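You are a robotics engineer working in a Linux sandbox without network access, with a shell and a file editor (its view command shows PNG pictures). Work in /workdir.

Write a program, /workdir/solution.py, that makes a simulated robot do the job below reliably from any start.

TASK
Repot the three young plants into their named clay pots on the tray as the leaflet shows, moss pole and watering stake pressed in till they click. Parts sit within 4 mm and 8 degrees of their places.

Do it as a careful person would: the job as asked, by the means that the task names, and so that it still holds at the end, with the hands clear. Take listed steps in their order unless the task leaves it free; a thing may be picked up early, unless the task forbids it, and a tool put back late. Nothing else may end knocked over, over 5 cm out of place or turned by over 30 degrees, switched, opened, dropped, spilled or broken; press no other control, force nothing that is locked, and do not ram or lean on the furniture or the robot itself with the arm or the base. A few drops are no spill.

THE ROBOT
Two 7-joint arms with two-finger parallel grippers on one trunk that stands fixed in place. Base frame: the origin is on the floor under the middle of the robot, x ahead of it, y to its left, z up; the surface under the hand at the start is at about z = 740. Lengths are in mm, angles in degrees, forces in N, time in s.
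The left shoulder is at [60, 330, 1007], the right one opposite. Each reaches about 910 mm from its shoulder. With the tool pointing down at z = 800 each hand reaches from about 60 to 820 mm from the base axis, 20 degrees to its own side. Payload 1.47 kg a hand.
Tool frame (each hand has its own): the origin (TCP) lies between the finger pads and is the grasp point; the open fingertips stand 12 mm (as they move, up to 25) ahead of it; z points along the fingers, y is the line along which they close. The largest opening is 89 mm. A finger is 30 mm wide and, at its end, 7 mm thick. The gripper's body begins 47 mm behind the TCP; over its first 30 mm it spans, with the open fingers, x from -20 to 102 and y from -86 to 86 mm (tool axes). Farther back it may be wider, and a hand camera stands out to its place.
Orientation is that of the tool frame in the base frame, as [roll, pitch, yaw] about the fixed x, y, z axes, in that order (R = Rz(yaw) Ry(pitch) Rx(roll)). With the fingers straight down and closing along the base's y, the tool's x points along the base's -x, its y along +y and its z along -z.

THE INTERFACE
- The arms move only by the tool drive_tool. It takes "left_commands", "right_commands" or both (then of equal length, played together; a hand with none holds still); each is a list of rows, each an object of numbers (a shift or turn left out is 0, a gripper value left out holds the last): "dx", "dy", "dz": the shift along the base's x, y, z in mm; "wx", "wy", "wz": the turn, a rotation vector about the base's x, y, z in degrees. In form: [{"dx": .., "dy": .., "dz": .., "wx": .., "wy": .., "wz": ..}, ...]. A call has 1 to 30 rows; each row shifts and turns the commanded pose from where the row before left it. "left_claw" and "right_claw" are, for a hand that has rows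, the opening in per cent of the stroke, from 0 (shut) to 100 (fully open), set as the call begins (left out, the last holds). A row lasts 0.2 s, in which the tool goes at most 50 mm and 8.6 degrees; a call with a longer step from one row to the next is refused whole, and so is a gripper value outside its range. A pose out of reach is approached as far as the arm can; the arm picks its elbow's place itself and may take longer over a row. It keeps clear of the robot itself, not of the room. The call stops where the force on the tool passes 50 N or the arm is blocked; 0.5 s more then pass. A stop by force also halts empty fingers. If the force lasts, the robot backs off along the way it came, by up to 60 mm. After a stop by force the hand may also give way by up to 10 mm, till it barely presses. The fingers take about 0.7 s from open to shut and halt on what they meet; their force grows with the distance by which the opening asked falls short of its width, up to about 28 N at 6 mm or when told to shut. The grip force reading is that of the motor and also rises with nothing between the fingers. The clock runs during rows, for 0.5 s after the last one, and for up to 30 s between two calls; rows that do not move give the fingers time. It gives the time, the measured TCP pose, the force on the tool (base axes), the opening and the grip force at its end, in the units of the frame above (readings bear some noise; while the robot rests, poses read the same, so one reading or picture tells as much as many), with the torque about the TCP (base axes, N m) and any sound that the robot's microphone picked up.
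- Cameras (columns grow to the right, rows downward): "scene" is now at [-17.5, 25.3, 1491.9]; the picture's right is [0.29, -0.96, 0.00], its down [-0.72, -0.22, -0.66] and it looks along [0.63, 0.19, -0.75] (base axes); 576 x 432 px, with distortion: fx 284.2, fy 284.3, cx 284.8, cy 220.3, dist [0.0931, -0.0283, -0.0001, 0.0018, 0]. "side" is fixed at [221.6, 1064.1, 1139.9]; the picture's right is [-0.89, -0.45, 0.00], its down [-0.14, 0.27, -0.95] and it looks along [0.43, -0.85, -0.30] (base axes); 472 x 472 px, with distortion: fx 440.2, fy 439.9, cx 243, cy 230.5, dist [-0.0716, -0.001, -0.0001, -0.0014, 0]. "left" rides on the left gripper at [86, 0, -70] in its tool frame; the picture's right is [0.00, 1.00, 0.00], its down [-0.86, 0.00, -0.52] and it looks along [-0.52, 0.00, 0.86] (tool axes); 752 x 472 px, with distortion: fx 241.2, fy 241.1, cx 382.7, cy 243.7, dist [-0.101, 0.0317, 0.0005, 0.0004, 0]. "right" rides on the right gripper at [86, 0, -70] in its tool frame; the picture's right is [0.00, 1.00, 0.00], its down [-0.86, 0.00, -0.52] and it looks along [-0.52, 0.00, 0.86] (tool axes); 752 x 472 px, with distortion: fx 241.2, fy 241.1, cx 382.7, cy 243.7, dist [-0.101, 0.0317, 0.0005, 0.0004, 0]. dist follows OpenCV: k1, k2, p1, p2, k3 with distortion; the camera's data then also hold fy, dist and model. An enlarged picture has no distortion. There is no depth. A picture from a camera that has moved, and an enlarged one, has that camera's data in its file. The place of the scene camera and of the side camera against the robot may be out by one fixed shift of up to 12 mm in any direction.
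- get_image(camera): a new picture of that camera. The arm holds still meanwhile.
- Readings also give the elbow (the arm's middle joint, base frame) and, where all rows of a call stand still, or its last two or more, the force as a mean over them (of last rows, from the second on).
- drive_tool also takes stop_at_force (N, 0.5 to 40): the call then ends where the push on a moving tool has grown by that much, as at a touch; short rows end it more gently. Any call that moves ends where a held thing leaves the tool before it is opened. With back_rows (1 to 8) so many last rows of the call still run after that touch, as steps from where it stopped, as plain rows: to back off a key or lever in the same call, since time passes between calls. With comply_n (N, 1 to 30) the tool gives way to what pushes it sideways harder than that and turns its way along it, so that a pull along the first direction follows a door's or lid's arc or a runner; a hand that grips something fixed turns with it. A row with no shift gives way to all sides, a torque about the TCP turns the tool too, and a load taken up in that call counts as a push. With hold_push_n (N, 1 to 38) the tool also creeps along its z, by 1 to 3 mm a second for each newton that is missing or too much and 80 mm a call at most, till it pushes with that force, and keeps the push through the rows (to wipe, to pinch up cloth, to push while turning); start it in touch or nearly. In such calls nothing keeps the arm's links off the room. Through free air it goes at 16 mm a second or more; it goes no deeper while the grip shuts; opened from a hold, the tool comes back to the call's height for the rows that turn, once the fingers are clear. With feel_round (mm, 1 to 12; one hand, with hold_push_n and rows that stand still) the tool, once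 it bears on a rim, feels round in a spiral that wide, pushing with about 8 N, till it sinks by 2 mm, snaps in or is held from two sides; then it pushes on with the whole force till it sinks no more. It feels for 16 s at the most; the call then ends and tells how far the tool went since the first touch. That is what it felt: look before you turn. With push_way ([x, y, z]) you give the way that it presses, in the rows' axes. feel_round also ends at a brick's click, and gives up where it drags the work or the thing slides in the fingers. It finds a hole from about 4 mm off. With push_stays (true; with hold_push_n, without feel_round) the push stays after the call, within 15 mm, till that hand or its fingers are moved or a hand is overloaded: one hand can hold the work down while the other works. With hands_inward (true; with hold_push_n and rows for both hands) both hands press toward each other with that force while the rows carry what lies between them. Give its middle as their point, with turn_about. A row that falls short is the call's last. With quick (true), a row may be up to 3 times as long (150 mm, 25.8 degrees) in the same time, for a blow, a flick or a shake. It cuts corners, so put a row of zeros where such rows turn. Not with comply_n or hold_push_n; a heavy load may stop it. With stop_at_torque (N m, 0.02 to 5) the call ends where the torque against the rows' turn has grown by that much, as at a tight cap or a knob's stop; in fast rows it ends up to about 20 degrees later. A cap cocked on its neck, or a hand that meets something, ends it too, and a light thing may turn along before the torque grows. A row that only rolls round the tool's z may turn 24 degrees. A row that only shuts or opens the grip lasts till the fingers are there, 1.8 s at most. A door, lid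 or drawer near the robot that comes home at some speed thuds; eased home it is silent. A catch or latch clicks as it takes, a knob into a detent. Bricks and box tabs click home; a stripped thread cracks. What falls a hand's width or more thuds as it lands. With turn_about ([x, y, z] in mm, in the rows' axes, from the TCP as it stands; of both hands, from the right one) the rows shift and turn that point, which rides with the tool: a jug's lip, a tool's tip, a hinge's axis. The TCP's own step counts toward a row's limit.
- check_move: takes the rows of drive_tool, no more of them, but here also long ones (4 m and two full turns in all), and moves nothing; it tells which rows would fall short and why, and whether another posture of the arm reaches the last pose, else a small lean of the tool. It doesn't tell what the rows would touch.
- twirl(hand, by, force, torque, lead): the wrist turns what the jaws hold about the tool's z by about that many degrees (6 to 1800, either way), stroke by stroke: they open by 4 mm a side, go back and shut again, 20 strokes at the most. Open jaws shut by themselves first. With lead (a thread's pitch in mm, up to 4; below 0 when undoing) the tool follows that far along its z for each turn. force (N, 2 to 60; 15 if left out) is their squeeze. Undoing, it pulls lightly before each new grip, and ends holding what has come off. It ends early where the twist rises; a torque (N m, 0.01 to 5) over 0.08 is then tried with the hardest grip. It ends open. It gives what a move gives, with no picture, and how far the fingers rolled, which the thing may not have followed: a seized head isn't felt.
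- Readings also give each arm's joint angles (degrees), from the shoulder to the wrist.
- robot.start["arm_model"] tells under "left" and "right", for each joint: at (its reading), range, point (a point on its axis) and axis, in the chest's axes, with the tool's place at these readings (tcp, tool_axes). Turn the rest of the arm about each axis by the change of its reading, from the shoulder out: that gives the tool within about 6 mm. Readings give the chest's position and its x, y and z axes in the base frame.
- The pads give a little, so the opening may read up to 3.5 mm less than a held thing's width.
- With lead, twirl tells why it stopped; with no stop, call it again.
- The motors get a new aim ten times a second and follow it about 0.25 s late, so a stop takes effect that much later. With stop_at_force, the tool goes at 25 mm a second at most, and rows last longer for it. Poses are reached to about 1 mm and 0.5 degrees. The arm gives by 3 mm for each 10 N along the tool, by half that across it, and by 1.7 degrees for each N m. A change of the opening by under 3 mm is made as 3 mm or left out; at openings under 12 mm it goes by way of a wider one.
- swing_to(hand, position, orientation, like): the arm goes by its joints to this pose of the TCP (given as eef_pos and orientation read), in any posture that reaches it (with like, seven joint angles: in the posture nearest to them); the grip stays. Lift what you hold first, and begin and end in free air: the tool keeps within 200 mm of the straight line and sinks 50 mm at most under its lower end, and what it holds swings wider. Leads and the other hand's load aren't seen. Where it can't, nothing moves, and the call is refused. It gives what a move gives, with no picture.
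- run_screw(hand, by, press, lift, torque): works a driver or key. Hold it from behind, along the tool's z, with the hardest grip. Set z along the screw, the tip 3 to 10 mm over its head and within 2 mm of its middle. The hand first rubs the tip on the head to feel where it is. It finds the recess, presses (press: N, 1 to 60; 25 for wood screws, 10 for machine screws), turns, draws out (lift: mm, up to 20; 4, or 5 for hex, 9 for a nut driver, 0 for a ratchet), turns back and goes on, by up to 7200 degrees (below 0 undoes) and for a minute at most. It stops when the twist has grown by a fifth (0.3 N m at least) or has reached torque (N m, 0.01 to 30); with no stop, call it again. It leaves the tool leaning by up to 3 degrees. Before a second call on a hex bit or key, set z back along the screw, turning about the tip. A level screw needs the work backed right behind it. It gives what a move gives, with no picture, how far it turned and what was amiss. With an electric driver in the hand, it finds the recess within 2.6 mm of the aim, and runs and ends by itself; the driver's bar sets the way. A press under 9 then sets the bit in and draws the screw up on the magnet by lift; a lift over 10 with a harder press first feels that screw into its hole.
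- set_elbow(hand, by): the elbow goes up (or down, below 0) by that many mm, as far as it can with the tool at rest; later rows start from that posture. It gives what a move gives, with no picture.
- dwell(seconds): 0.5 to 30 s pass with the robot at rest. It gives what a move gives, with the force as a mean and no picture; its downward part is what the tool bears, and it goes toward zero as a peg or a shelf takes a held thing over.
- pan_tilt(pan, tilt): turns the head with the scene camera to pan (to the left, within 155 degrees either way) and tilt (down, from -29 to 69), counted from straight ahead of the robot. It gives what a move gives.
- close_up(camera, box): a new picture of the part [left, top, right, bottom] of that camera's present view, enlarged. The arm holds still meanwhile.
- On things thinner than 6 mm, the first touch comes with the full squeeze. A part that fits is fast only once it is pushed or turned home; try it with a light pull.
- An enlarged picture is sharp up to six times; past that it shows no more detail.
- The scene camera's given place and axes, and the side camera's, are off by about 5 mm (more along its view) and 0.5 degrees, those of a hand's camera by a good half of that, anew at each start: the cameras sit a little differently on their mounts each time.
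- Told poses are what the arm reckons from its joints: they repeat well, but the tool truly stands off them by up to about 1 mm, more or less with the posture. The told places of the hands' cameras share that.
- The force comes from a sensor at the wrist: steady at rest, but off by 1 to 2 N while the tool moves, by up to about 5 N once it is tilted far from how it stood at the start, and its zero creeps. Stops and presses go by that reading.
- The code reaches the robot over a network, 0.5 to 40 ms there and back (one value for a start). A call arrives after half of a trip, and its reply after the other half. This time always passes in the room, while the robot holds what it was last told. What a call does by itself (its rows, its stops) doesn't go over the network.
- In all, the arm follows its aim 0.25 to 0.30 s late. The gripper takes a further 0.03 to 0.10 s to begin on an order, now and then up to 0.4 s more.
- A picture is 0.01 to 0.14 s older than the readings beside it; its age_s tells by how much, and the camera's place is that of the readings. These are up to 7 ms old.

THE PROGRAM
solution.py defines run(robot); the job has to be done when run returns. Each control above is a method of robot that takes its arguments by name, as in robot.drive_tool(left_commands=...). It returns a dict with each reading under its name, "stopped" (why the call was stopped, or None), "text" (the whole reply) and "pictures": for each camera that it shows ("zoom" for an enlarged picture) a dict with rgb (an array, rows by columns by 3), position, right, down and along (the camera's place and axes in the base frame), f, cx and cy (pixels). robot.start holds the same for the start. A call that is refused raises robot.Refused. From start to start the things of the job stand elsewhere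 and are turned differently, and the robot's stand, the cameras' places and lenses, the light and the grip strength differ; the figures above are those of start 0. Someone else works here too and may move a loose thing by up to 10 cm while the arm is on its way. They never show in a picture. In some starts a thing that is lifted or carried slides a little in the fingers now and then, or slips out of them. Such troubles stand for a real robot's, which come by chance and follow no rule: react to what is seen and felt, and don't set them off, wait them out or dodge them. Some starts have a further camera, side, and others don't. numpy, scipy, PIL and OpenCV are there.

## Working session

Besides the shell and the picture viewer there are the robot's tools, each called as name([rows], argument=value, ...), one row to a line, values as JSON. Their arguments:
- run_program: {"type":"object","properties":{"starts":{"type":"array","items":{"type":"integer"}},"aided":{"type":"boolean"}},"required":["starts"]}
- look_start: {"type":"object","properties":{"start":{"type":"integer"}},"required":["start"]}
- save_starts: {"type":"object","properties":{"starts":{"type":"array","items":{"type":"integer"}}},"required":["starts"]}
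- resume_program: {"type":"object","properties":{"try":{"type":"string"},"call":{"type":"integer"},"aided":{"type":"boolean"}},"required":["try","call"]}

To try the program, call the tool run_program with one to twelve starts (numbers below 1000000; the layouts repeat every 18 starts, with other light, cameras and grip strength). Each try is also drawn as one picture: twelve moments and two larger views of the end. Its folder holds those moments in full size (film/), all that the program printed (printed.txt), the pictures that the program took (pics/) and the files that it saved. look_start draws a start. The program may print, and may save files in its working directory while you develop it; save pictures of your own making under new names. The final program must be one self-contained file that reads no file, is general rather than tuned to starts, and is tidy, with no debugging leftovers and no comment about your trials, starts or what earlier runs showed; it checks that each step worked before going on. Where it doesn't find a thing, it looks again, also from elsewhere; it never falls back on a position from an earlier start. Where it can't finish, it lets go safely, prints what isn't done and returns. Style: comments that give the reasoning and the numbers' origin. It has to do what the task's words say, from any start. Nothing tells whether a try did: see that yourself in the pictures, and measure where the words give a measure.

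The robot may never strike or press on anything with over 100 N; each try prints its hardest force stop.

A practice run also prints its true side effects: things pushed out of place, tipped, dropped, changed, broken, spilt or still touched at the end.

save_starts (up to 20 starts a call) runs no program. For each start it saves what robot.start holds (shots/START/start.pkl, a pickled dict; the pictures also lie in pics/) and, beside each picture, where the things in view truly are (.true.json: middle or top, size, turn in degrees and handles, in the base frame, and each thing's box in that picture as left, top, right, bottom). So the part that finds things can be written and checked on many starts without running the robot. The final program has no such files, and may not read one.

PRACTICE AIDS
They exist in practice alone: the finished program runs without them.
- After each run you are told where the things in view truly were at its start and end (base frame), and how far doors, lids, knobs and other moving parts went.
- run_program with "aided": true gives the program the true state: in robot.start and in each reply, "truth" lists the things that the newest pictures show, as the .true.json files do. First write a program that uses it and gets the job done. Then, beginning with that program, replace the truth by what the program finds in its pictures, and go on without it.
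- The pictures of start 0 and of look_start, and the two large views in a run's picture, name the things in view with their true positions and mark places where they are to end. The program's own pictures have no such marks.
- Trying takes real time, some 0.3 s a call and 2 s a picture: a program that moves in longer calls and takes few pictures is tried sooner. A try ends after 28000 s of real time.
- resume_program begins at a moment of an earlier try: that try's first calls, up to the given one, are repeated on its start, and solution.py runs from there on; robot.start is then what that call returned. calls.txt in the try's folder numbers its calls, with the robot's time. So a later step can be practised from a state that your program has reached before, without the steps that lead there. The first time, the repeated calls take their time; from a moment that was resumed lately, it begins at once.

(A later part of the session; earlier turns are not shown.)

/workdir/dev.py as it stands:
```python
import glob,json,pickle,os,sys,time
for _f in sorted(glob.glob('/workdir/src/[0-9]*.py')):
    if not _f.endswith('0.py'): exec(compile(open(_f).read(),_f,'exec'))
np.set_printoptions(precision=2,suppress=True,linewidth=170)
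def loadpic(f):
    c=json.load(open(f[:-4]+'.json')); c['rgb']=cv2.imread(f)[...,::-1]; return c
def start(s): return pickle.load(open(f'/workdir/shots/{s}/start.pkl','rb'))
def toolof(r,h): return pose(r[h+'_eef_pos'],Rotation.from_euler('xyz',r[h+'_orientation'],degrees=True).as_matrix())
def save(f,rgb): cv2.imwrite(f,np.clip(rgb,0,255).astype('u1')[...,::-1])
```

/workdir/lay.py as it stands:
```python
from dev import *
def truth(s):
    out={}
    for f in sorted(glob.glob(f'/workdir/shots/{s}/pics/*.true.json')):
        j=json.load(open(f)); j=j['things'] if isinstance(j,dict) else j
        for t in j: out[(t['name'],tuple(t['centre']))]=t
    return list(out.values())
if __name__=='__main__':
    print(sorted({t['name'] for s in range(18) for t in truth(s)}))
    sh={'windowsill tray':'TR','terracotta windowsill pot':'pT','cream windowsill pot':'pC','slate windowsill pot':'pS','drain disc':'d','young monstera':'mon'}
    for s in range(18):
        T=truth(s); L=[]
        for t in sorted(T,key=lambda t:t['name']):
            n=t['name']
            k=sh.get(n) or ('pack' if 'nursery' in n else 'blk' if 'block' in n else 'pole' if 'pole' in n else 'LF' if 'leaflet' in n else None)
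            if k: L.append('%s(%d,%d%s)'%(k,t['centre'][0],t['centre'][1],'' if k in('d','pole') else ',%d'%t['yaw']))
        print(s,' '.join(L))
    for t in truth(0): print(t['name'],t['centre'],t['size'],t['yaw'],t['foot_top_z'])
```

```bash
cd /workdir && cat src/50_things.py
```

```text
# ---------------------------------------------------------------- the parts
# Sizes are measured on close pictures. Each part's frame stands at the middle of its foot.

BENCH = 740.0


def lathe(profile, centre=(0, 0), spacing=4.0):
    """Surface points of a profile [(radius, z), ...] turned about the vertical."""
    steps = [np.linspace(a, b, int(norm(np.subtract(a, b)) / spacing) + 2)[:-1] for a, b in zip(profile, profile[1:])]
    return np.vstack([ring(r, z, int(2 * np.pi * r / spacing) + 1, centre) for r, z in np.vstack(steps + [profile[-1:]])])


def sheet(corner, edge_a, edge_b, spacing=5.0):
    a, b = (np.linspace(0, 1, int(norm(edge) / spacing) + 2) for edge in (edge_a, edge_b))
    return (np.array(corner, float) + a[:, None, None] * np.array(edge_a) + b[None, :, None] * np.array(edge_b)).reshape(-1, 3)


def walls(length, width, height, spacing=5.0):
    corners = np.array([(1, 1, 0), (-1, 1, 0), (-1, -1, 0), (1, -1, 0), (1, 1, 0)]) * (length / 2, width / 2, 0)
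    return np.vstack([sheet(a, b - a, height * UP, spacing) for a, b in zip(corners, corners[1:])])


def slab(centre, length, width, height):
    top = sheet((-length / 2, -width / 2, height), (length, 0, 0), (0, width, 0), 14)
    return np.vstack([walls(length, width, height, 14), top]) + (*centre, BENCH)


def stalk(joints, radius=2.6):
    line = np.vstack([np.linspace(a, b, int(norm(np.subtract(a, b)) / 3) + 2) for a, b in zip(joints, joints[1:])])
    return (line[:, None] + ring(radius, 0, 6)).reshape(-1, 3)


def leaf(base, tip, blade):
    """The two halves of a leaf's border, from its stalk to its tip. The blade gives one half in hundredths of the rib:
    along it, across it and out of its plane."""
    rib = np.subtract(tip, base)
    side = unit(np.cross(UP, rib))
    return [base + np.array(blade) / 100 @ np.array([rib, way * norm(rib) * side, np.cross(rib, side)]) for way in (1, -1)]


def leaf_surface(half):
    border = np.vstack([np.linspace(a, b, 3, endpoint=False) for a, b in zip(half, half[1:])])
    rib = half[-1] - half[0]
    feet = half[0] + np.clip((border - half[0]) @ rib / (rib @ rib) - 0.1, 0, 1)[:, None] * rib
    return np.linspace(feet, border, 7).reshape(-1, 3)


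def leaf_edges(half):
    runs = np.diff(half, axis=0)
    outward = np.cross(unit(runs), unit(np.cross(half[:-1] - half[0], runs).sum(0)))
    return np.vstack([np.c_[half[:-1] + share * runs, unit(runs), outward, np.tile(GREEN, (len(runs), 1))] for share in (0.12, 0.37, 0.63, 0.88)])


def first_hit(eye, points, triangles):
    """Where the ray from the eye to each point first meets a triangle, in parts of its length; inf where it meets none."""
    corners = triangles - eye
    weights = np.einsum("tij,nj->nti", np.linalg.pinv(corners.transpose(0, 2, 1)), points - eye)
    return np.where((weights > 0).all(-1), 1 / np.maximum(weights.sum(-1), 1e-9), np.inf).min(1)


def as_balls(points, radius=2.0, grain=11.0):
    _, first = np.unique(np.round(points / grain), axis=0, return_index=True)
    return np.c_[points[first], np.full(len(first), radius)]


class Thing:
    """A part on the bench; T is its pose as last seen. A part that is carried also has: slack, how much wider
    than the grip the fingers stand on the way in and out; lifts, the rise that frees it on the bench and in
    a holder; turns, the yaws that look alike; guarded, the height over its place from which it is aimed; entry, the
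    height at which it is past all that it could land on; drop, how far it has to fall. sure is the match from which
    it counts as seen, swivel how many degrees it may well turn in the fingers."""

    turns, round = (0.0,), False
    drop, guarded, entry, sure, swivel = 0.0, 16.0, 5.5, 0.5, 0.2
    screens = np.zeros((0, 4))

    def __init__(self, name, cloud):
        self.name, self.cloud, self.balls = name, cloud, as_balls(cloud)
        self.T, self.table = None, None

    @property
    def at(self):
        return self.T[:3, 3]

    def points(self):
        return apply(self.T, self.cloud)

    def outline(self, eye):
        """The edges that a camera at eye (in the part's frame) should see."""
        return np.vstack(self.edges(eye))

    def lift_at(self, T):
        """The straight rise that frees the part where it stands, at T."""
        return self.lifts[int(T[2, 3] > BENCH + 7)]

    def grip_table(self):
        """The tool's poses on the part, the width between the fingers, and how much each grip is disliked."""
        if self.table is None:
            self.table = [np.array(column) for column in zip(*self.grips())]
        return self.table


class Tray(Thing):
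    """Its x runs to the right along the rings, as in the leaflet."""

    PITCH, FLOOR = 135.0, 4.0

    def __init__(self):
        rings = [lathe([(38, 4), (40, 12), (45, 12)], (k * self.PITCH, 0)) for k in (-1, 0, 1)]
        super().__init__("tray", np.vstack([walls(410, 125, 20), *rings]))

    def edges(self, eye):
        rim, foot = box_edges(411.5, 126.5, 19, TEAL, 20), box_edges(405, 120, 2, TEAL, 20)
        return [rim[~facing(eye, rim, 0.15)], foot[facing(eye, foot, 0.15)],
                *(circle_edge(radius, 12, way * LIGHT, 24, (k * self.PITCH, 0)) for radius, way in ((45, 1), (40, -1)) for k in (-1, 0, 1))]

    def ring(self, k):
        return self.T @ pose((k * self.PITCH, 0, self.FLOOR))

    @staticmethod
    def bears(T, point):
        """Whether the point is over the floor of a tray at T."""
        return bool(np.all(np.abs(apply(inverse(T), point)[:2]) < (200, 60)))


class Pack(Thing):
    """Its x runs from the elephant ear's cup to the monstera's."""

    PITCH, FLOOR = 115.0, 8.0

    def __init__(self):
        cups = [lathe([(35, 4), (44, 68), (47.5, 71), (47, 75), (44, 75)], (k * self.PITCH, 0)) for k in (-1, 0, 1)]
        super().__init__("nursery pack", np.vstack([walls(322, 85, 4), *cups]))
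        self.screens = np.array([(k * self.PITCH, 0, z, 41 + z / 10) for k in (-1, 0, 1) for z in (20, 45)])

    def edges(self, eye):
        rims = np.vstack([circle_edge(48, 74, -LIGHT, 32, (k * self.PITCH, 0)) for k in (-1, 0, 1)])
        plate = box_edges(322, 85, 2, -LIGHT)
        return [rims[~facing(eye, rims, 0.13)], plate[facing(eye, plate, -0.15)]]

    def cup(self, k):
        return self.T @ pose((k * self.PITCH, 0, self.FLOOR))


class Block(Thing):
    """Its x runs from the stake's hole to the pole's."""

    def __init__(self):
        top = sheet((-52, -20, 38), np.array([104, 0, 0]), np.array([0, 40, 0]))
        super().__init__("cane block", np.vstack([walls(116, 60, 5), walls(104, 40, 38), top]))

    def edges(self, eye):
        top, base = box_edges(104, 44, 38, WARM, spacing=5), box_edges(116, 60, 3, WARM, spacing=5)
        return [top[~facing(eye, top, -0.2)], base[facing(eye, base, -0.2)]]

    def hole(self, k):
        return self.T @ pose((30 * k, 0, 6))


class Leaflet(Thing):
    """An A3 card that leans back on a stand; only its place matters. Its x runs to the right along its lower edge."""

    SLOPE = np.array([0.0, 134.0, 265.0])

    def __init__(self):
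        super().__init__("leaflet", np.vstack([sheet((-212, 0, 0), (424, 0, 0), edge, 8) for edge in (self.SLOPE, (0, 193, 0))]))

    def edges(self, eye):
        sides = [line_edge((way * 210, 3, 6), (way * 210, 0, 0) + 0.4 * self.SLOPE, (way, 0, 0), LIGHT) for way in (1, -1)]
        return [line_edge((-205, 0, 1), (205, 0, 1), (0, -1, 0), LIGHT, 40), *sides]


class Pot(Thing):
    """Too wide for the jaws, so it is pinched by its rim. Its two labels face its y and -y;
    their lettering reaches that many degrees to either side."""

    FLOOR, HEIGHT = 5.0, 101.0
    round = True
    slack, lifts, turns = (22, 16), (35.0, 35.0), (0.0, 180.0)

    def __init__(self, name, lettering):
        self.lettering = lettering
        super().__init__(name, lathe([(0, 8), (31, 8), (48.7, 100), (53, 101), (54.5, 98), (54, 82), (49, 81), (35.7, 0)]))

    def edges(self, eye):
        outer, foot = circle_edge(54.6, 99.4, ANY, 72), circle_edge(35.7, 0, ANY)
        return [outer[~facing(eye, outer, 0.1)], circle_edge(49, 100.6, -LIGHT, 72), foot[facing(eye, foot, 0.3)],
                flank_edges(eye, (37.3, 8), (45.3, 57), ANY)]

    def grips(self):
        """The pads lie along the wall, which leans by 10 degrees; about their normal the hand may tilt freely."""
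        for azimuth in range(0, 360, 15):
            for tilt in (0, 15, -15, 30, -30, 45, -45):
                for roll in (0, 180):
                    axes = rot((1, 0, 0), -10) @ tool_axes(0, tilt, roll)
                    yield upright(0, 0, 0, azimuth) @ pose((0, 50.3, 95), axes), 10, (tilt / 40) ** 2


class Disc(Thing):
    THICK = 8.0
    drop, entry, round = 23.0, 10.0, True
    slack, lifts, turns = (20, 7), (35.0, 90.0), np.arange(0.0, 360, 30)

    def __init__(self, name):
        super().__init__(name, lathe([(28, 0), (28, 8), (6, 8), (6, 28), (4, 31), (0, 31)], spacing=3.0))

    def edges(self, eye):
        top, foot = circle_edge(28, self.THICK, LIGHT), circle_edge(28, 2, LIGHT)
        return [top[~facing(eye, top)], foot[facing(eye, top)]]

    def grips(self):
        """The fingertips take only the top 10 mm of the peg, so that they reach as deep into the pot as can be."""
        for azimuth in range(0, 360, 30):
            for tilt in (0, 8, 16, 24, 40, 55, 65):
                for roll in (0, 180):
                    axes = tool_axes(azimuth, tilt, roll)
                    yield pose((0, 0, 21 + tilt / 7), axes) @ pose((0, 0, tilt / 5.5 - tip_reach(12))), 12, (tilt / 30) ** 2


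class Plant(Thing):
    """A root ball with a stout stub to hold it by; the leaves lean toward its -y."""

    SOCKET, SEAT = (0.0, 22.0), 40.0
    guarded, entry, sure, swivel = 36.0, 16.0, 0.42, 3.0
    slack, lifts = (22, 30), (40.0, 105.0)

    def __init__(self, name, stub, top, girths, blade, shoots, holds):
        self.stub, self.top, self.girths, self.holds = stub, top, girths, holds
        self.joints = [np.array(joints, float) for joints, _ in shoots]
        halves = [half for joints, tip in shoots for half in leaf(joints[-1], tip, blade)]
        self.borders = np.vstack([leaf_edges(half) for half in halves])
        self.leaves = np.vstack([leaf_surface(half) for half in halves])
        self.facets = np.array([(0.9 * half[0] + 0.1 * half[-1], a, b) for half in halves for a, b in zip(half, half[1:])])
        self.stalks = np.vstack([stalk(joints) for joints in self.joints])
        self.ball = lathe([(0, 0), (30, 0), (41, 68), (36, 74), (0, 76)])
        self.screens = as_balls(lathe([(5, 80), (5, top)], stub), 5.0, 7.0)
        super().__init__(name, np.vstack([self.ball, lathe([(8.5, 72), (8.5, top), (0, top)], stub), self.leaves, self.stalks]))

    def edges(self, eye):
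        soil, foot = circle_edge(41.3, 70.5, WARM, 64), circle_edge(29, 0, WARM, 24)
        edges = [soil[~facing(eye, soil, 0.16)], foot[facing(eye, foot, 0.2)], flank_edges(eye, (30.2, 6), (39.2, 62), WARM),
                 flank_edges(eye, (self.girths[0], 84), (self.girths[0], self.top - 12), WARM if self.stub[1] > 0 else GREEN, 12, self.stub)]
        # A leaf that is seen edge-on shows its curl rather than its border.
        slant = np.sum(np.cross(self.borders[:, 3:6], self.borders[:, 6:9]) * unit(eye - self.borders[:, :3]), 1)
        edges.append(self.borders[np.abs(slant) > 0.25])
        if self.stub[1] < 0:
            edges += [circle_edge(radius, 76, way * LIGHT, 24, self.SOCKET) for radius, way in ((11, 1), (7.7, -1))]
        for joints in self.joints:
            for a, b in zip(joints, joints[1:]):
                side = self.girths[1] * unit(np.cross(b - a, eye - a))
                edges.append(np.vstack([line_edge(a + d, b + d, unit(d), GREEN, int(norm(b - a) / 6) + 2)[1:] for d in (side, -side)]))
        return edges

    def outline(self, eye):
        """Leaves hide what is behind them, and green doesn't show against them."""
        edges = super().outline(eye)
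        hit = first_hit(eye, edges[:, :3] + 2.5 * edges[:, 6:9], self.facets)
        return edges[hit > np.where((edges[:, 9:] == GREEN).all(1), 100, 1)]

    def grips(self):
        """The jaws are centred on all that comes between them, stalks included."""
        core = np.vstack([self.stalks, lathe([(8.5, 72), (8.5, self.top)], self.stub, 1.5)])
        for azimuths, tilt, roll, height, beyond, aside, lean, dislike in self.holds:
            for azimuth in azimuths:
                axes = rot(heading(azimuth), lean * np.sign(heading(azimuth)[0])) @ tool_axes(azimuth, tilt, roll)
                tool = pose((*self.stub, height), axes) @ pose((aside, 0, beyond - 24))
                x, y, z = apply(inverse(tool), core).T
                y = y[(np.abs(x) < 15) & (np.abs(z + 3) < 27)]
                yield tool @ pose((0, (y.min() + y.max()) / 2, 0)), round(np.ptp(y)), dislike


class Cane(Thing):
    """The moss pole or the watering stake: a peg of 32 mm under a body that is held near its top."""

    PEG = 32.0
    guarded, entry, slack = 44.0, 22.0, (26, 14)
    turns, round = np.arange(0.0, 360, 15), True

    def __init__(self, name, body, lift):
        super().__init__(name, lathe([(0, 0), (5, 4), (5, self.PEG), *body, (0, body[-1][1])], spacing=3.0))
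        self.body, (self.radius, self.length) = body, body[-1]
        self.lifts = (50.0, lift)

    def edges(self, eye):
        top = circle_edge(self.radius + 0.2, self.length, WARM, 32)
        edges = [top[~facing(eye, top)], *(flank_edges(eye, a, b, WARM, int((b[1] - a[1]) / 5)) for a, b in zip(self.body, self.body[1:]))]
        return edges + [circle_edge(10.5, self.length, -LIGHT, 32)] * (self.length < 150)

    def grips(self):
        for azimuth in range(0, 360, 15):
            for tilt in (0, 15, 30, 45, 60, 75):
                for roll in (0, 180):
                    tool = pose((0, 0, self.length - 14), tool_axes(azimuth, tilt, roll)) @ pose((0, 0, -5))
                    yield tool, round(2 * self.radius), (tilt / 60) ** 2


def make_plants():
    """Each shoot is its stalk's bends and its leaf's tip, triangulated from pictures."""
    return [Plant("monstera", (0, -8), 133, (8.1, 1.8),
                  [(-4, 1, 5), (-20, 7, 2), (-29, 21, 2), (-21, 36, 4), (-8, 43, 3), (11, 46, 1), (36, 45, 4), (65, 32, 2), (100, 0, 0)],
                  [([(-3.5, -13.5, 86), (-10.5, -16, 97), (-16, -19, 110), (-19.5, -22.6, 130), (-22.3, -27, 166)], (-40, -42.5, 126)),
                   ([(3.5, -13.5, 86), (10.5, -16, 97), (16, -19, 110), (19.5, -22.6, 130), (22.3, -27, 175.5)], (40, -42.5, 135.5)),
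                   ([(0, -14, 86), (0, -19, 110), (0, -24, 140), (0, -30.2, 211.4)], (0, -58.2, 162.8))],
                  [((2,), 84, 180, 105, 14, 0, 4.5, 2), ((178,), 80, 180, 106, 14, 0, 4.5, 2),
                   ((44,), 85, 180, 110, 11, 0, 7, 0.5), ((130,), 84, 180, 111, 11, 0, 7, 0), ((-43,), 60, 180, 105, 12, 0, 5, 0),
                   ((43,), 75, 180, 101, 10, 0, 7, 0.5), ((-90,), 45, 180, 114, -0.5, 0, 0, 0)]),
            Plant("money tree", (0, 8), 146, (8.8, 1.55),
                  [(-3, 1, 7), (-21, 28, 1), (-16, 52, -9), (3, 72, -18), (15, 58, -7), (19, 46, 2), (38, 57, -1), (62, 59, -6),
                   (58, 37, 3), (48, 18, 10), (72, 12, 6), (100, 0, 0)],
                  [([(0, 1.5, 129), (-6, -2.6, 135), (-13.5, -9, 148), (-21.5, -18.5, 179.5)], (-44, -46.8, 170.5)),
                   ([(0, 1.5, 129), (6, -2.6, 135), (13, -8, 148), (21.5, -18.5, 189.5)], (44, -46.8, 181)),
                   ([(0, 1.5, 129), (0, -6, 148), (0, -14.5, 175), (0, -26, 212.5)], (0, -62.4, 204))],
                  [(range(-180, 1, 15), 60, 180, 106, 14, 0, 0, 0), (range(-180, 180, 15), 75, 180, 105, 12, 0, 0, 0),
                   (range(-135, -44, 15), 40, 0, 104, 12, 0, 0, 0), (range(-180, 180, 15), 85, 180, 107, 12, 0, 0, 0.5)]),
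            Plant("elephant ear", (0, -12), 124, (9.7, 2.8),
                  [(-6, 2, 0), (-19, 4, 2), (-30, 12, 1), (-35, 23, 1), (-25, 38, 1), (-13, 45, 0), (8, 48, 0), (32, 47, 1), (59, 35, 0), (100, 0, 0)],
                  [([(-1, -21, 82), (-4, -23.6, 110), (-6.4, -28, 140), (-8.3, -34.5, 185), (-10.7, -39.5, 229.8)], (-18.1, -57.8, 168.2)),
                   ([(1, -22, 82), (8, -24.5, 110), (13.3, -27.5, 140), (18.1, -34.8, 184.5)], (29, -48.6, 135.3))],
                  [((-81,), 30, 0, 102, 13, 0, 0, 0.5), ((-81,), 45, 0, 104, 11, 0, 0, 0), ((-81,), 60, 180, 105, 11, 0, 0, 0), ((-81,), 75, 180, 106, 10, 0, 0, 0),
                   ((-22,), 72, 180, 108, 13, 0, 4.5, 0.5), ((-3,), 77, 180, 108, 15, 0, 4.5, 0.5)])]
```

```bash
cd /workdir && cat src/60_routes.py src/74_finding.py src/72_mount.py
```

```text
# ---------------------------------------------------------------- routes

class Space:
    """What a hand and its load have to keep clear of: a cloud of surface points, and the bench."""

    def __init__(self, clouds, bench):
        self.tree = cKDTree(np.vstack(clouds), balanced_tree=False)
        self.bench = bench

    def gaps(self, balls, floor=True):
        """The least gap for each set of balls [n, m, 4]; gaps over 40 mm all count as 40."""
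        centres, radii = balls[..., :3], balls[..., 3]
        gap = np.full(radii.shape, 40.0)
        for part, widest in ((radii <= 14, 14), (radii > 14, 62)):
            if part.any():
                gap[part] = self.tree.query(centres[part], distance_upper_bound=widest + 40)[0] - radii[part]
        if floor:
            gap = np.minimum(gap, centres[..., 2] - radii - self.bench)
        return np.minimum(gap.min(-1), 40.0)


def placed(tools, balls):
    tools = np.asarray(tools).reshape(-1, 4, 4)
    centres = np.einsum("nij,mj->nmi", tools[:, :3, :3], balls[:, :3]) + tools[:, None, :3, 3]
    return np.concatenate([centres, np.broadcast_to(balls[None, :, 3:], centres.shape[:2] + (1,))], -1)


class Leg:
    """A straight move. A level leg turns about the vertical, which keeps a load upright; any other
    turns the fingers' direction the short way and rolls about it. laps adds whole turns."""

    def __init__(self, start, end, level=False, laps=0):
        self.start, self.end, self.level, self.laps = start, end, level, laps
        A, B = start[:3, :3], end[:3, :3]
        self.axis = UP if level else A[:, 2]
        moved = B @ A.T @ self.axis
        cross = np.cross(self.axis, moved)
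        self.swing = unit(cross) * np.arctan2(norm(cross), self.axis @ moved)
        rest = Rotation.from_rotvec(-self.swing).as_matrix() @ B @ A.T
        self.twist = Rotation.from_matrix(rest).as_rotvec() @ self.axis + 2 * np.pi * laps
        self.length = norm(end[:3, 3] - start[:3, 3])
        self.angle = np.degrees(np.hypot(self.twist, norm(self.swing)))

    def at(self, shares):
        shares = np.asarray(shares, float)[:, None]
        turn = Rotation.from_rotvec(shares * self.swing) * Rotation.from_rotvec(shares * self.twist * self.axis)
        tools = np.tile(np.eye(4), (len(shares), 1, 1))
        tools[:, :3, :3] = turn.as_matrix() @ self.start[:3, :3]
        tools[:, :3, 3] = self.start[:3, 3] + shares * (self.end[:3, 3] - self.start[:3, 3])
        return tools

    def steps(self, shift=14.0, turn=4.0):
        count = int(max(1, np.ceil(self.length / shift), np.ceil(self.angle / turn)))
        return self.at(np.arange(1, count + 1) / count)

    def paced(self, shift, turn):
        """One pose a row, the first and last rows shorter so that nothing is jerked."""
        need = max(self.length / shift, self.angle / turn, 0.01)
        count = int(np.ceil(need + 1)) if need > 1 else 1 + (need > 0.4)
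        pace = np.minimum(1.0, np.minimum(np.arange(count) + 1, count - np.arange(count)) / 2)
        return self.at(np.cumsum(pace) / pace.sum())

    def effort(self):
        return np.hypot(self.length, 4 * self.angle) + 40


def chain_of(poses, level=False):
    return [Leg(a, b, level) for a, b in zip(poses, poses[1:])]


def level_legs(start, end):
    """The two ways round between two poses of an upright load, the shorter first."""
    return sorted((Leg(start, end, True, laps) for laps in (0, 1, -1)), key=Leg.effort)[:2]


def reversed_legs(legs):
    return [Leg(leg.end, leg.start, leg.level, leg.laps * -1) for leg in legs[::-1]]


class Router:
    """Tries ways for one arm, with the given balls round its tool, on the model of the arm and the bench.
    Plans are made with full margins; ease (0 to 1) gives them up where things turned out otherwise."""

    # A swing sinks by 50 mm at most, and the tallest part tops out at 1020.
    HIGH = 1130.0

    def __init__(self, kinematics, space, balls, ease=0.0):
        self.kinematics, self.space, self.balls, self.ease = kinematics, space, balls, ease
        self.ends = []

    def set_ends(self, *poses):
        """Right over these poses the way may be as tight as they are; the margin grows with the distance."""
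        self.ends = [(T[:2, 3], min(self.space.gaps(placed(T, self.balls))[0] - 1.5, 4.0) - 4 * self.ease) for T in poses]

    def trace(self, q, legs):
        """The arm's angles after the legs, or None if it can't follow them."""
        for leg in legs:
            trail = self.kinematics.follow(q, leg.steps())
            if trail is None or not self.kinematics.allows(trail[2], 240 - 60 * self.ease).all():
                return None
            if np.any(self.space.gaps(arm_balls(leg.steps(), *trail[1:])) < 6 - 10 * self.ease):
                return None
            q = trail[0][-1]
        return q

    def clear(self, legs):
        tools = np.concatenate([leg.steps() for leg in legs])
        need = np.full(len(tools), 15 - 9 * self.ease)
        for position, gap in self.ends:
            need = np.minimum(need, gap + 0.15 * np.linalg.norm(tools[:, :2, 3] - position, axis=1))
        return all(np.all(self.space.gaps(placed(tools[part], self.balls)) >= need[part])
                   for part in (slice(len(tools) // 2, len(tools) // 2 + 1), slice(None, None, 5), slice(None)))

    def inward(self, T, by):
        return shifted(T, by * unit((self.kinematics.shoulder - T[:3, 3]) * (1, 1, 0)))

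    def climbs(self, q, start):
        """Ways from start up into free air, the plainest first, each with the angles at its top."""
        self.set_ends(start)
        if start[2, 3] > self.HIGH - 5:
            yield [], q
        for back, rise in ((0, 0), (0, 60), (50, 0), (0, 130), (50, 60), (100, 0), (100, 100)):
            knee = shifted(start @ pose((0, 0, -back)), rise * UP)
            for pull in (0, 70, 140, 220, -70):
                top = self.inward(shifted(knee, max(self.HIGH - knee[2, 3], 10) * UP), pull)
                legs = chain_of([start, knee, top] if back or rise else [start, top])
                end = self.trace(q, legs) if top[0, 3] > 230 and self.clear(legs) else None
                if end is not None:
                    yield legs, end

    def descents(self, poses):
        """Ways down from free air through the poses, found backward from a good posture at the last one:
        (angles at the top, legs to the first pose, angles at the last)."""
        onward = chain_of(poses)
        for posture in self.kinematics.postures(poses[-1]):
            q = self.trace(posture, reversed_legs(onward))
            for legs, top in self.climbs(q, poses[0]) if q is not None else ():
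                end = self.trace(top, reversed_legs(legs) + onward)
                if end is not None:
                    yield top, reversed_legs(legs), end
                    break

    def carry(self, q, start, goal, then):
        """A way that keeps the load upright: straight, or up, across and down, also bowed toward the shoulder.
        From its end the arm has to be able to follow the poses in then. Gives the legs and the angles after those."""
        self.set_ends(start, goal)
        heights = max(start[2, 3], goal[2, 3]) + np.array([0, 40, 80, 125, 175, 230, 290])
        for whole in level_legs(start, goal):
            routes, failures = [], 0
            for height in heights:
                a, b = (shifted(T, (height - T[2, 3]) * UP) for T in (start, goal))
                for bow in (0, 80, 160, -70):
                    middle = self.inward(whole.at([0.5])[0], bow)
                    middle[2, 3] = height
                    routes += [[start, first, middle, last, goal] for first in (start, a) for last in (goal, b)]
            routes = np.array(routes)
            routes = routes[np.isfinite(self.kinematics.best(routes[:, 1:4], 12.0)[-1][:, int(q[5] < 0)]).reshape(-1, 3).all(1)]
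            spans = np.linalg.norm(np.diff(routes[..., :3, 3], axis=1), axis=-1)
            for k in np.argsort((spans + 30 * (spans > 0.5)).sum(1)):
                legs = [leg for leg in chain_of(routes[k], True) if leg.length > 0.5 or leg.angle > 0.2]
                if failures < 5 and (not legs or self.clear(legs)):
                    end = self.trace(q, legs + chain_of([goal, *then]))
                    if end is not None:
                        return legs, end
                    failures += 1
        return None, None

    def swings(self, start, goal):
        """Ways between two postures in free air, as the postures to swing to in turn. The joints move evenly, if need
        be by way of a more upright arm; each stretch is so short that the robot has no cause to seek its own way."""
        for upright_share in (0, 0.25, 0.5, 0.75):
            middle = (start + goal) / 2 * (1 - upright_share * np.array([0, 1, 0, 1, 0, 0, 0]))
            path = np.vstack([np.linspace(start, middle, 21), np.linspace(middle, goal, 21)[1:]])
            tools, points, axes = (np.array(part) for part in zip(*map(self.kinematics.chain, path)))
            links = arm_balls(tools, points[:, 3], points[:, 4], axes[:, 4])
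            if min(self.space.gaps(placed(tools, self.balls))[3:-3].min() - 30, self.space.gaps(links)[3:-3].min() - 15) < 0:
                continue
            tips, stops = tools[:, :3, 3], [0]
            while stops[-1] < 40:
                i = stops[-1]
                stops.append(next(j for j in range(20 if upright_share and i < 20 else 40, i, -1)
                                  if np.linalg.norm(tips[i:j + 1] - np.linspace(tips[i], tips[j], j - i + 1), axis=1).max() < 170
                                  and tips[i:j + 1, 2].min() > min(tips[i, 2], tips[j, 2]) - 40))
            yield path[stops[1:]]


# ---------------------------------------------------------------- finding the parts in pictures

Fix = namedtuple("Fix", "T match count")
FAR_ABOVE = 2000 * UP


def screens_of(things, but):
    """The things as balls so large that no ray slips through between them."""
    return np.vstack([Thing.screens] + [placed(thing.T, thing.balls * (1, 1, 1, 3))[0] for thing in things
                                        if thing is not but and thing.T is not None])


def sights_of(views, thing, T, others=()):
    """For each view, that part of the thing's outline at T which nothing hides."""
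    screens = np.vstack([placed(T, thing.screens)[0], screens_of(others, thing)])
    outlines = [thing.outline(apply(inverse(T), view.eye)) for view in views]
    return [(view, outline[view.shows(apply(T, outline[:, :3]), screens)]) for view, outline in zip(views, outlines)]


def trial_turns(thing, turn, step):
    """Yaws so close that no point of the thing moves by more than one and a half steps between them."""
    pitch = np.degrees(1.5 * step / np.abs(thing.cloud[:, :2]).max())
    return [0.0] if thing.round else np.linspace(-turn, turn, 2 * int(turn / pitch) + 3)


def locate(views, thing, T, others, span=12.0, turn=8.0):
    """The thing standing upright within span (mm) and turn (degrees) of T. The count tells how many edge points are in sight."""
    step = max(span / 12, 1.0)
    for stage in ("search", "fit"):
        sights = sights_of(views, thing, T, others)
        count = sum(len(outline) for _, outline in sights)
        if count < 20:
            return Fix(T, 0.0, count)
        if stage == "search":
            T = search(sights, T, span, step, trial_turns(thing, turn, step))[0]
    return Fix(*fit_outline(sights, T, (4, 4, 0, 0, 0, 4 * (not thing.round)), (2.0 * step, 2.0, 1.5)), count)


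def hunt(views, thing, others, around, span, turn=0.0, count=3, known=()):
    """All the places within span of around where the thing matches, the best first. Those in known are always tried."""
    outline, starts = thing.outline(FAR_ABOVE), [T for T in known if T is not None]
    for group in [views] + [[view] for view in views] * thing.round:
        starts += search([(view, outline) for view in group], around, span, 2.5, trial_turns(thing, turn, 3.5), count)
    fixes = [locate(views, thing, T, others, 6.0, 5.0) for T in apart(starts, lambda T: T, 6.0)]
    return apart(sorted((fix for fix in fixes if fix.match > thing.sure), key=merit, reverse=True), lambda fix: fix.T, 40.0)


def merit(fix):
    """A match counts for less where little of the thing is in sight."""
    return fix.match * fix.count / (fix.count + 15)


def apart(entries, pose_of, distance):
    kept = []
    for entry in entries:
        if all(norm((pose_of(entry) - pose_of(other))[:2, 3]) > distance for other in kept):
            kept.append(entry)
    return kept


def warmth(views, T):
    """Red over blue on the far inner wall of a pot at T: most for terracotta, least for slate."""
    wall, tones = circle_edge(47, 91, WARM), []
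    for view in views:
        points = apply(T, wall[~facing(apply(inverse(T), view.eye), wall, -0.1), :3])
        tones += list(view.colours(view.pixels(points[view.shows(points)])) @ WARM)
    return np.median(tones) if tones else 0.0


def slots(views, T):
    """A disc's twelve dark slots as a wave round its top: the yaw nearest to that of T, and the depth in the clearest view."""
    points = np.vstack([ring(radius, Disc.THICK, 120) for radius in (16, 18, 20, 22)])
    wave, sums = np.exp(12j * np.arctan2(points[:, 1], points[:, 0])), [0j]
    for view in views:
        seen = view.shows(apply(T, points))
        if seen.sum() > 100:
            light = view.colours(view.pixels(apply(T, points[seen]))) @ LIGHT
            sums.append(np.mean((np.median(light) - light).clip(-0.3, 0.5) * wave[seen]))
    return yaw_of(T) + np.degrees(np.angle(sum(sums))) / 12, np.abs(sums).max()


def label_yaw(view, pot, others):
    """A pot's yaw (0 to 180) from the print on its collar: there the colour changes sharply from degree to degree."""
    aside = np.arange(-74.0, 75)
    angles = bearing(view.eye - pot.at) + aside
    points = pot.at + np.array([[54.4 * heading(angle) + z * UP for angle in angles] for z in (89, 90.5, 92, 93.5)])
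    colours = view.colours(view.pixels(points))
    # Toward the pot's sides the letters crowd together and blur: less change is asked for there, and it counts for less.
    frontal = np.cos(np.radians(aside)) ** 2
    change = np.linalg.norm(np.gradient(colours, axis=1), axis=-1).mean(0) / (0.04 + 0.12 * frontal)
    seen = frontal * view.shows(points[1], screens_of(others, pot))
    printed = np.minimum(ndimage.grey_closing(change, 5), 1) * seen
    # With the letters closed over, the paper is a band that is bluer than any of the pots; it ends 41 degrees from its middle.
    paper = ndimage.grey_closing(colours[..., 2], (1, 9)).mean(0)
    rise = np.clip(ndimage.correlate1d(paper, [-1, -1, 0, 1, 1]) / 0.6, -1, 1) * ndimage.minimum_filter1d(seen, 5)
    yaws = np.arange(180.0)
    off_middle = wrap(angles - yaws[:, None] - 90, 180)
    ends = -np.sign(off_middle) * (np.abs(np.abs(off_middle) - 41) < 1.5)
    score = (np.abs(off_middle) < pot.lettering) @ (printed - 0.45 * seen) + 3 * ends @ rise
    return yaws[ndimage.gaussian_filter1d(score, 1.5, mode="wrap").argmax()]


def track(view, thing, hold):
    """The held thing's pose in the tool's frame, in which the view is given too. It may have slid along the pads,
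    and a plant may also have swivelled between them."""
    sights, fixes, swivel = sights_of([view], thing, hold), [], thing.swivel
    slides = [(0, 0, 0), (0, 0, 6), (0, 0, -6), (6, 0, 0), (-6, 0, 0)]
    turns = np.vstack([3 * np.eye(3), -3 * np.eye(3)]) if swivel > 1 else []
    for change in [(*slide, 0, 0, 0) for slide in slides] + [(0, 0, 0, *turn) for turn in turns]:
        T = nudged(hold, np.array(change, float), np.zeros(3))
        T, _ = fit_outline(sights, T, (5, 1, 5, swivel, swivel, swivel), (5.0, 3.0, 1.5), np.zeros(3))
        fixes.append(Fix(T, match(sights, T), len(sights[0][1])))
    best = max(fixes, key=lambda fix: fix.match - 0.004 * norm(fix.T[:3, 3] - hold[:3, 3]))
    return Fix(*fit_outline(sights_of([view], thing, best.T), best.T, (2, 0.5, 2, *[swivel / 2] * 3), (2.0, 1.2), np.zeros(3)), best.count)


# ---------------------------------------------------------------- the hand cameras' mounts

# The mount as given; the true one is a few millimetres off it, anew at each start.
MOUNT = pose((86.3, 0, -70.3), Rotation.from_rotvec((-24.41, -24.41, 87.58), degrees=True).as_matrix())


def finger_outline():
    """Edges of the fully open fingers (dark on whatever lies behind) in the tool frame, measured on pictures."""
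    edges = np.vstack([line_edge(a, b, across, -LIGHT, count) for a, b, across, count in (
        ((-8.9, 44.4, 10.05), (11.1, 44.4, 10.05), (0, -1, 1), 12), ((-13.6, 44.4, 4.1), (-13.6, 44.4, -23.9), (-1, -1, 0), 16),
        ((16.3, 51.4, 5.1), (16.3, 51.4, -1.9), (1, 1, 0), 6), ((15.7, 52.95, -7.9), (15.7, 52.9, -25.9), (1, 1, 0), 12),
        ((14.9, 47.5, 10.6), (14.9, 50, 10.6), (0, 0, 1), 5), ((7.1, 71.1, -39.9), (7.1, 79.8, -48.9), (0, 1, 1), 12))])
    return np.vstack([edges, edges * np.r_[[1, -1, 1] * 3, 1, 1, 1]])


def true_mount(picture):
    """The camera's pose on the tool, from where its picture shows the open fingers."""
    edges, view = finger_outline(), View(picture, MOUNT)
    ticks = np.arange(-8, 8.1, 0.8)
    shifts = np.stack(np.meshgrid(ticks, ticks, ticks), -1).reshape(-1, 3)
    pixels, normal = view.pixels(edges[:, :3] + shifts[:, None]), edge_normals(view, np.eye(4), edges)[2]
    score = np.clip((view.colours(pixels + 2 * normal) - view.colours(pixels - 2 * normal)) @ LIGHT, -0.1, 0.3).sum(1)
    fingers, _ = fit_outline([(view, edges)], pose(shifts[score.argmax()]), (2, 2, 2, 0, 0, 0), (1.2, 1.0))
    return inverse(fingers) @ MOUNT
```

```bash
cd /workdir && cat fake.py t10.py log_tail.py sh.py | cut -c1-220
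```

```text
from dev import *
from lay import truth
class Refused(Exception): pass
LEAF=None
class Fake:
    Refused=Refused
    def __init__(s,n):
        s.start=start(n); s.st={k:v for k,v in s.start.items() if k!='pictures'}; s.t=0
        s.kin={h:Kinematics(s.start['arm_model'][h],np.array(s.start['chest position'])) for h in('left','right')}
    def drive_tool(s,**k):
        for h in s.kin:
            if h+'_commands' not in k: continue
            T=toolof(s.st,h); q=np.array(s.st[h+'_joint angles']); assert 1<=len(k[h+'_commands'])<=30
            for r in k[h+'_commands']:
                d=np.array([r.get(a,0) for a in('dx','dy','dz','wx','wy','wz')]); assert norm(d[:3])<=50 and norm(d[3:])<=8.6,d
                N=pose(T[:3,3]+d[:3],Rotation.from_rotvec(d[3:],degrees=True).as_matrix()@T[:3,:3]); s.t+=max(.2,norm(d[:3])/25 if 'stop_at_force' in k else 0)
                tr=s.kin[h].follow(q,Leg(T,N).steps())
                if tr is None: print('   FAKE: fell short'); break
                q=tr[0][-1]; T=N; s.st[h+'_elbow']=tr[1][-1]
            s.st[h+'_eef_pos']=T[:3,3]; s.st[h+'_orientation']=Rotation.from_matrix(T[:3,:3]).as_euler('xyz',degrees=True); s.st[h+'_joint angles']=q
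            if h+'_claw' in k: s.st[h+'_opening']=k[h+'_claw']*.888
        s.t+=.5; s.st['stopped']=None; s.st['text']='heard: snap'; s.st['t']=s.t; return dict(s.st)
def fill(b,tr):
    g=lambda n:[t for t in tr if n in t['name']]
    P=lambda t,yaw=None:upright(*t['centre'][:2],t['foot_top_z'][0],t['yaw'] if yaw is None else yaw)
    t=g('tray')[0]; b.tray.T=P(t,wrap(t['yaw']+90,180)-90)
    for p in b.pots: p.T=P(g(p.name.split()[0]+' windowsill')[0])
    for d,t in zip(b.discs,g('disc')): d.T=P(t)
    for p in b.plants:
        t=g(p.name)[0]; p.T=P(t)@pose((0,9.2,0))
    b.pack.T=upright(*b.plants[1].at[:2],740,yaw_of(b.plants[1].T))
    pole,stake=b.canes; pole.T=P(g('pole')[0]); stake.T=P(g('stake')[0]); b.block.T=upright(*(pole.at+stake.at)[:2]/2,740,bearing(pole.at-stake.at))
    Ts=sorted((d.T for d in b.discs),key=lambda T:-T[1,3])
    for d,T in zip(b.discs,Ts): d.T=T
    b.leaflet.T=upright(LEAF[0],LEAF[1],740,LEAF[2]) if LEAF else upright(b.tray.at[0]+105,b.tray.at[1]+150,740,-90)
def _swing(s,hand,position,orientation,like):
    s.st[hand+'_eef_pos']=np.array(position); s.st[hand+'_orientation']=np.array(orientation); s.st[hand+'_joint angles']=np.array(like); s.t+=3; s.st['t']=s.t; s.st['stopped']=None; return dict(s.st)
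Fake.swing_to=_swing
Fake.pan_tilt=lambda s,**k:dict(s.st)
from fake import *
import dev
G=dev.Job.__init__.__globals__
def describe(m):
    z=m.grip[:3,2]; return '%s%d/%d'%(m.hand.name[0].upper(),round(bearing(z)),round(np.degrees(np.arccos(-z[2]))))
class FakeSurvey:
    def __init__(s,b,v): s.b=b; s.views=v; s.old={t:t.T for t in b.things}
    def missing(s):
        if s.b.tray.T is None: fill(s.b,truth(N))
        return []
G['Survey']=FakeSurvey
Eyes.look=lambda s,h:(None,None); Eyes.find=Eyes.watch=lambda *a:None
def rl(s):
    if s.unread: s.job.park_both(); s.unread.clear()
Eyes.read_labels=rl
Hand.opening=property(lambda h:h.gape if h.gape else h.rig.move.width)
_feel=Hand.feel
def feel(h,goal,force,step=5.):
    if step<=3 and h.load is not None:
        if step==3 and not h.load.drop*h.rig.move.final: goal=shifted(goal,9*UP)
        if step==3: _feel(h,goal,force,step)
        else: h.clicked=True
        return True
    return _feel(h,goal,force,step)
Hand.feel=feel
_put=Job.put
def put(s,move):
    t=move.thing; print(' ',t.name[:4],describe(move),'' if move.final else 'STOP',end=';'); _put(s,move)
Job.put=put
if __name__=='__main__':
  for N in map(int,sys.argv[1:]):
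    print('start',N,end=''); T0=time.process_time(); f=Fake(N); run(f); print('   cpu',round(time.process_time()-T0),'t',round(f.t),flush=True)


import pickle, time, traceback
LOG=[]; CALLS=[]; OUT=open('log.txt','w')
def say(*a): print(*a,file=OUT,flush=True)
NAMES=['tray','pack','block','terracotta w','cream w','slate w','disc','disc','disc','monstera','money','ear','pole','stake']
class Spy:
    def __init__(s,r): s.r=r; s.start=r.start; s.Refused=r.Refused; s.truth=r.start.get('truth'); s.job=None
    def __getattr__(s,n):
        def f(**k):
            r=getattr(s.r,n)(**k); s.truth=r.get('truth'); j=s.job
            CALLS.append(dict(name=n,args={a:b for a,b in k.items() if 'commands' not in a},hand=[a[0] for a in k if 'commands' in a],**{a:b for a,b in r.items() if a not in('pictures','truth')}))
            if n in('get_image','close_up'):
                LOG.append(dict(tag=TAG[0],cam=k['camera'],call=len(CALLS),thing=j.move and j.bench.things.index(j.move.thing),pic=list(r['pictures'].values())[0],truth=r.get('truth') or [],state={a:b for a,b in j.state.
            h=[l for l in r['text'].split('\n') if l.startswith('heard')]
            if h: say('   HEARD',h,len(CALLS))
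            if r.get('stopped') and 'as was asked' not in r['stopped']: say('   STOP',len(CALLS),r['stopped'][:150])
            return r
        return f
TAG=['']
def true_pose(thing):
    j=SPY.job; k=j.bench.things.index(thing)
    c=[t for t in SPY.truth or [] if k<14 and NAMES[k] in t['name'] and 'cedar' not in t['name']]
    if not c or thing.T is None: return ''
    t=min(c,key=lambda t:norm(np.array(t['centre'][:2])-thing.at[:2]))
    T=upright(*t['centre'][:2],t['foot_top_z'][0],t['yaw'])@pose((0,9.2*isinstance(thing,Plant),0))
    per=360/len(thing.turns) if k>2 else 180
    return 'err %s y%d%s'%((thing.at-T[:3,3]).round().astype(int),round(wrap(yaw_of(thing.T)-t['yaw'],per)) if k<12 else 0,' TILT %s'%t['tilt'] if t['tilt']>1 else '')
def wrapm(cls,name,before=None,after=None):
    g=getattr(cls,name); static=isinstance(cls.__dict__[name],staticmethod)
    def f(*a,**k):
        c=before(*a,**k) if before else None
        r=g(*a,**k)
        if after: after(r,c,*a,**k)
        return r
    setattr(cls,name,staticmethod(f) if static else f)
def tag(t): return lambda *a,**k:TAG.__setitem__(0,t)
def head(): return 'c%d t%d'%(len(CALLS),SPY.job.state['t'])
def pk(j,m):
    g=m.grip; say('---',m.thing.name,m.hand.name,'az %d tilt %d %s'%(bearing(g[:3,2]),180-lean_of(g),'t' if g[2,0]>0 else ''),'final' if m.final else 'STOPOVER %s'%m.target[:2,3],head())
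wrapm(Job,'pick',pk,lambda r,c,j,m:say('  lifted',head(),'op',m.hand.opening,'gf',m.hand.reading('grasp_force')))
wrapm(Eyes,'find',lambda e,h,t,s:TAG.__setitem__(0,{15:'entry',6:'grasp',10:'out'}[s]))
wrapm(Eyes,'watch',lambda e,h,o:(TAG.__setitem__(0,'near'),h.hold)[1],lambda r,c,e,h,o:say('    load',('SLID %s %s'%((h.hold-c)[:3,3].round(1),turn_between(c,h.hold).round(1))) if h.hold is not c else '',true_pose(h.load
wrapm(Eyes,'check',lambda e,v,t,*a:t.T,lambda r,c,e,v,t,*a:say('   ',TAG[0],'p%d'%(len(LOG)-1),t.name[:12],'ev',r,'moved',(t.T-c)[:2,3].round(1),'y%.0f'%wrap(yaw_of(t.T)-yaw_of(c)),true_pose(t)))
wrapm(Eyes,'survey',lambda e:(TAG.__setitem__(0,'over'),say('=== survey',head())),lambda r,c,e:say('  ',head(),'open',[e.bench.things.index(t) for t in e.job.open_parts()],[t.at[:2].round().astype(int).tolist() for t in 
wrapm(Eyes,'read_labels',lambda e:(TAG.__setitem__(0,'label'),[p.T for p in e.bench.pots],len(e.unread))[1:],lambda r,c,e:c[1] and say('=== labels',head(),[round(wrap(yaw_of(p.T)-yaw_of(T),180)) for p,T in zip(e.bench.po
def fl(r,c,h,goal,force,step=5.):
    if r or step<=3: say('    feel',force,'stop' if r else 'free','short',(h.tool-goal)[:3,3].round(1),'F',h.reading('contact_force'),'c%d'%len(CALLS))
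wrapm(Hand,'feel',None,fl)
_ti=Trouble.__init__
def ti(s,*a): _ti(s,*a); say('!!! TROUBLE',*a,head())
Trouble.__init__=ti
_ji=Job.__init__
def ji(s,r): SPY.job=s; _ji(s,r)
Job.__init__=ji
_run=run
def run(robot):
    global SPY
    SPY=Spy(robot)
    try: _run(SPY)
    except Exception: traceback.print_exc(file=OUT); print(traceback.format_exc()[-400:])
    say('END',head(),'cpu',round(time.process_time()))
    pickle.dump(dict(start=robot.start,data=LOG,calls=CALLS),open('data.pkl','wb')); OUT.close()
from rectv import *
def load(run): return pickle.load(open(glob.glob(f'runs/{run}*/data.pkl')[0],'rb'))
if __name__=='__main__':
    D=load(sys.argv[1])
    if len(sys.argv)==2:
        print([(i,d['tag'],d['cam'][0],d['thing']) for i,d in enumerate(D['data'])])
    else:
        ims=[]
        for i in sys.argv[2:]:
            d=D['data'][int(i)]; im=np.ascontiguousarray(d['pic']['rgb']).copy(); cv2.putText(im,f"{i} {d['tag']}",(5,18),0,.6,(255,255,0),2); ims.append(im)
        sheet('a.png',ims,2)
```

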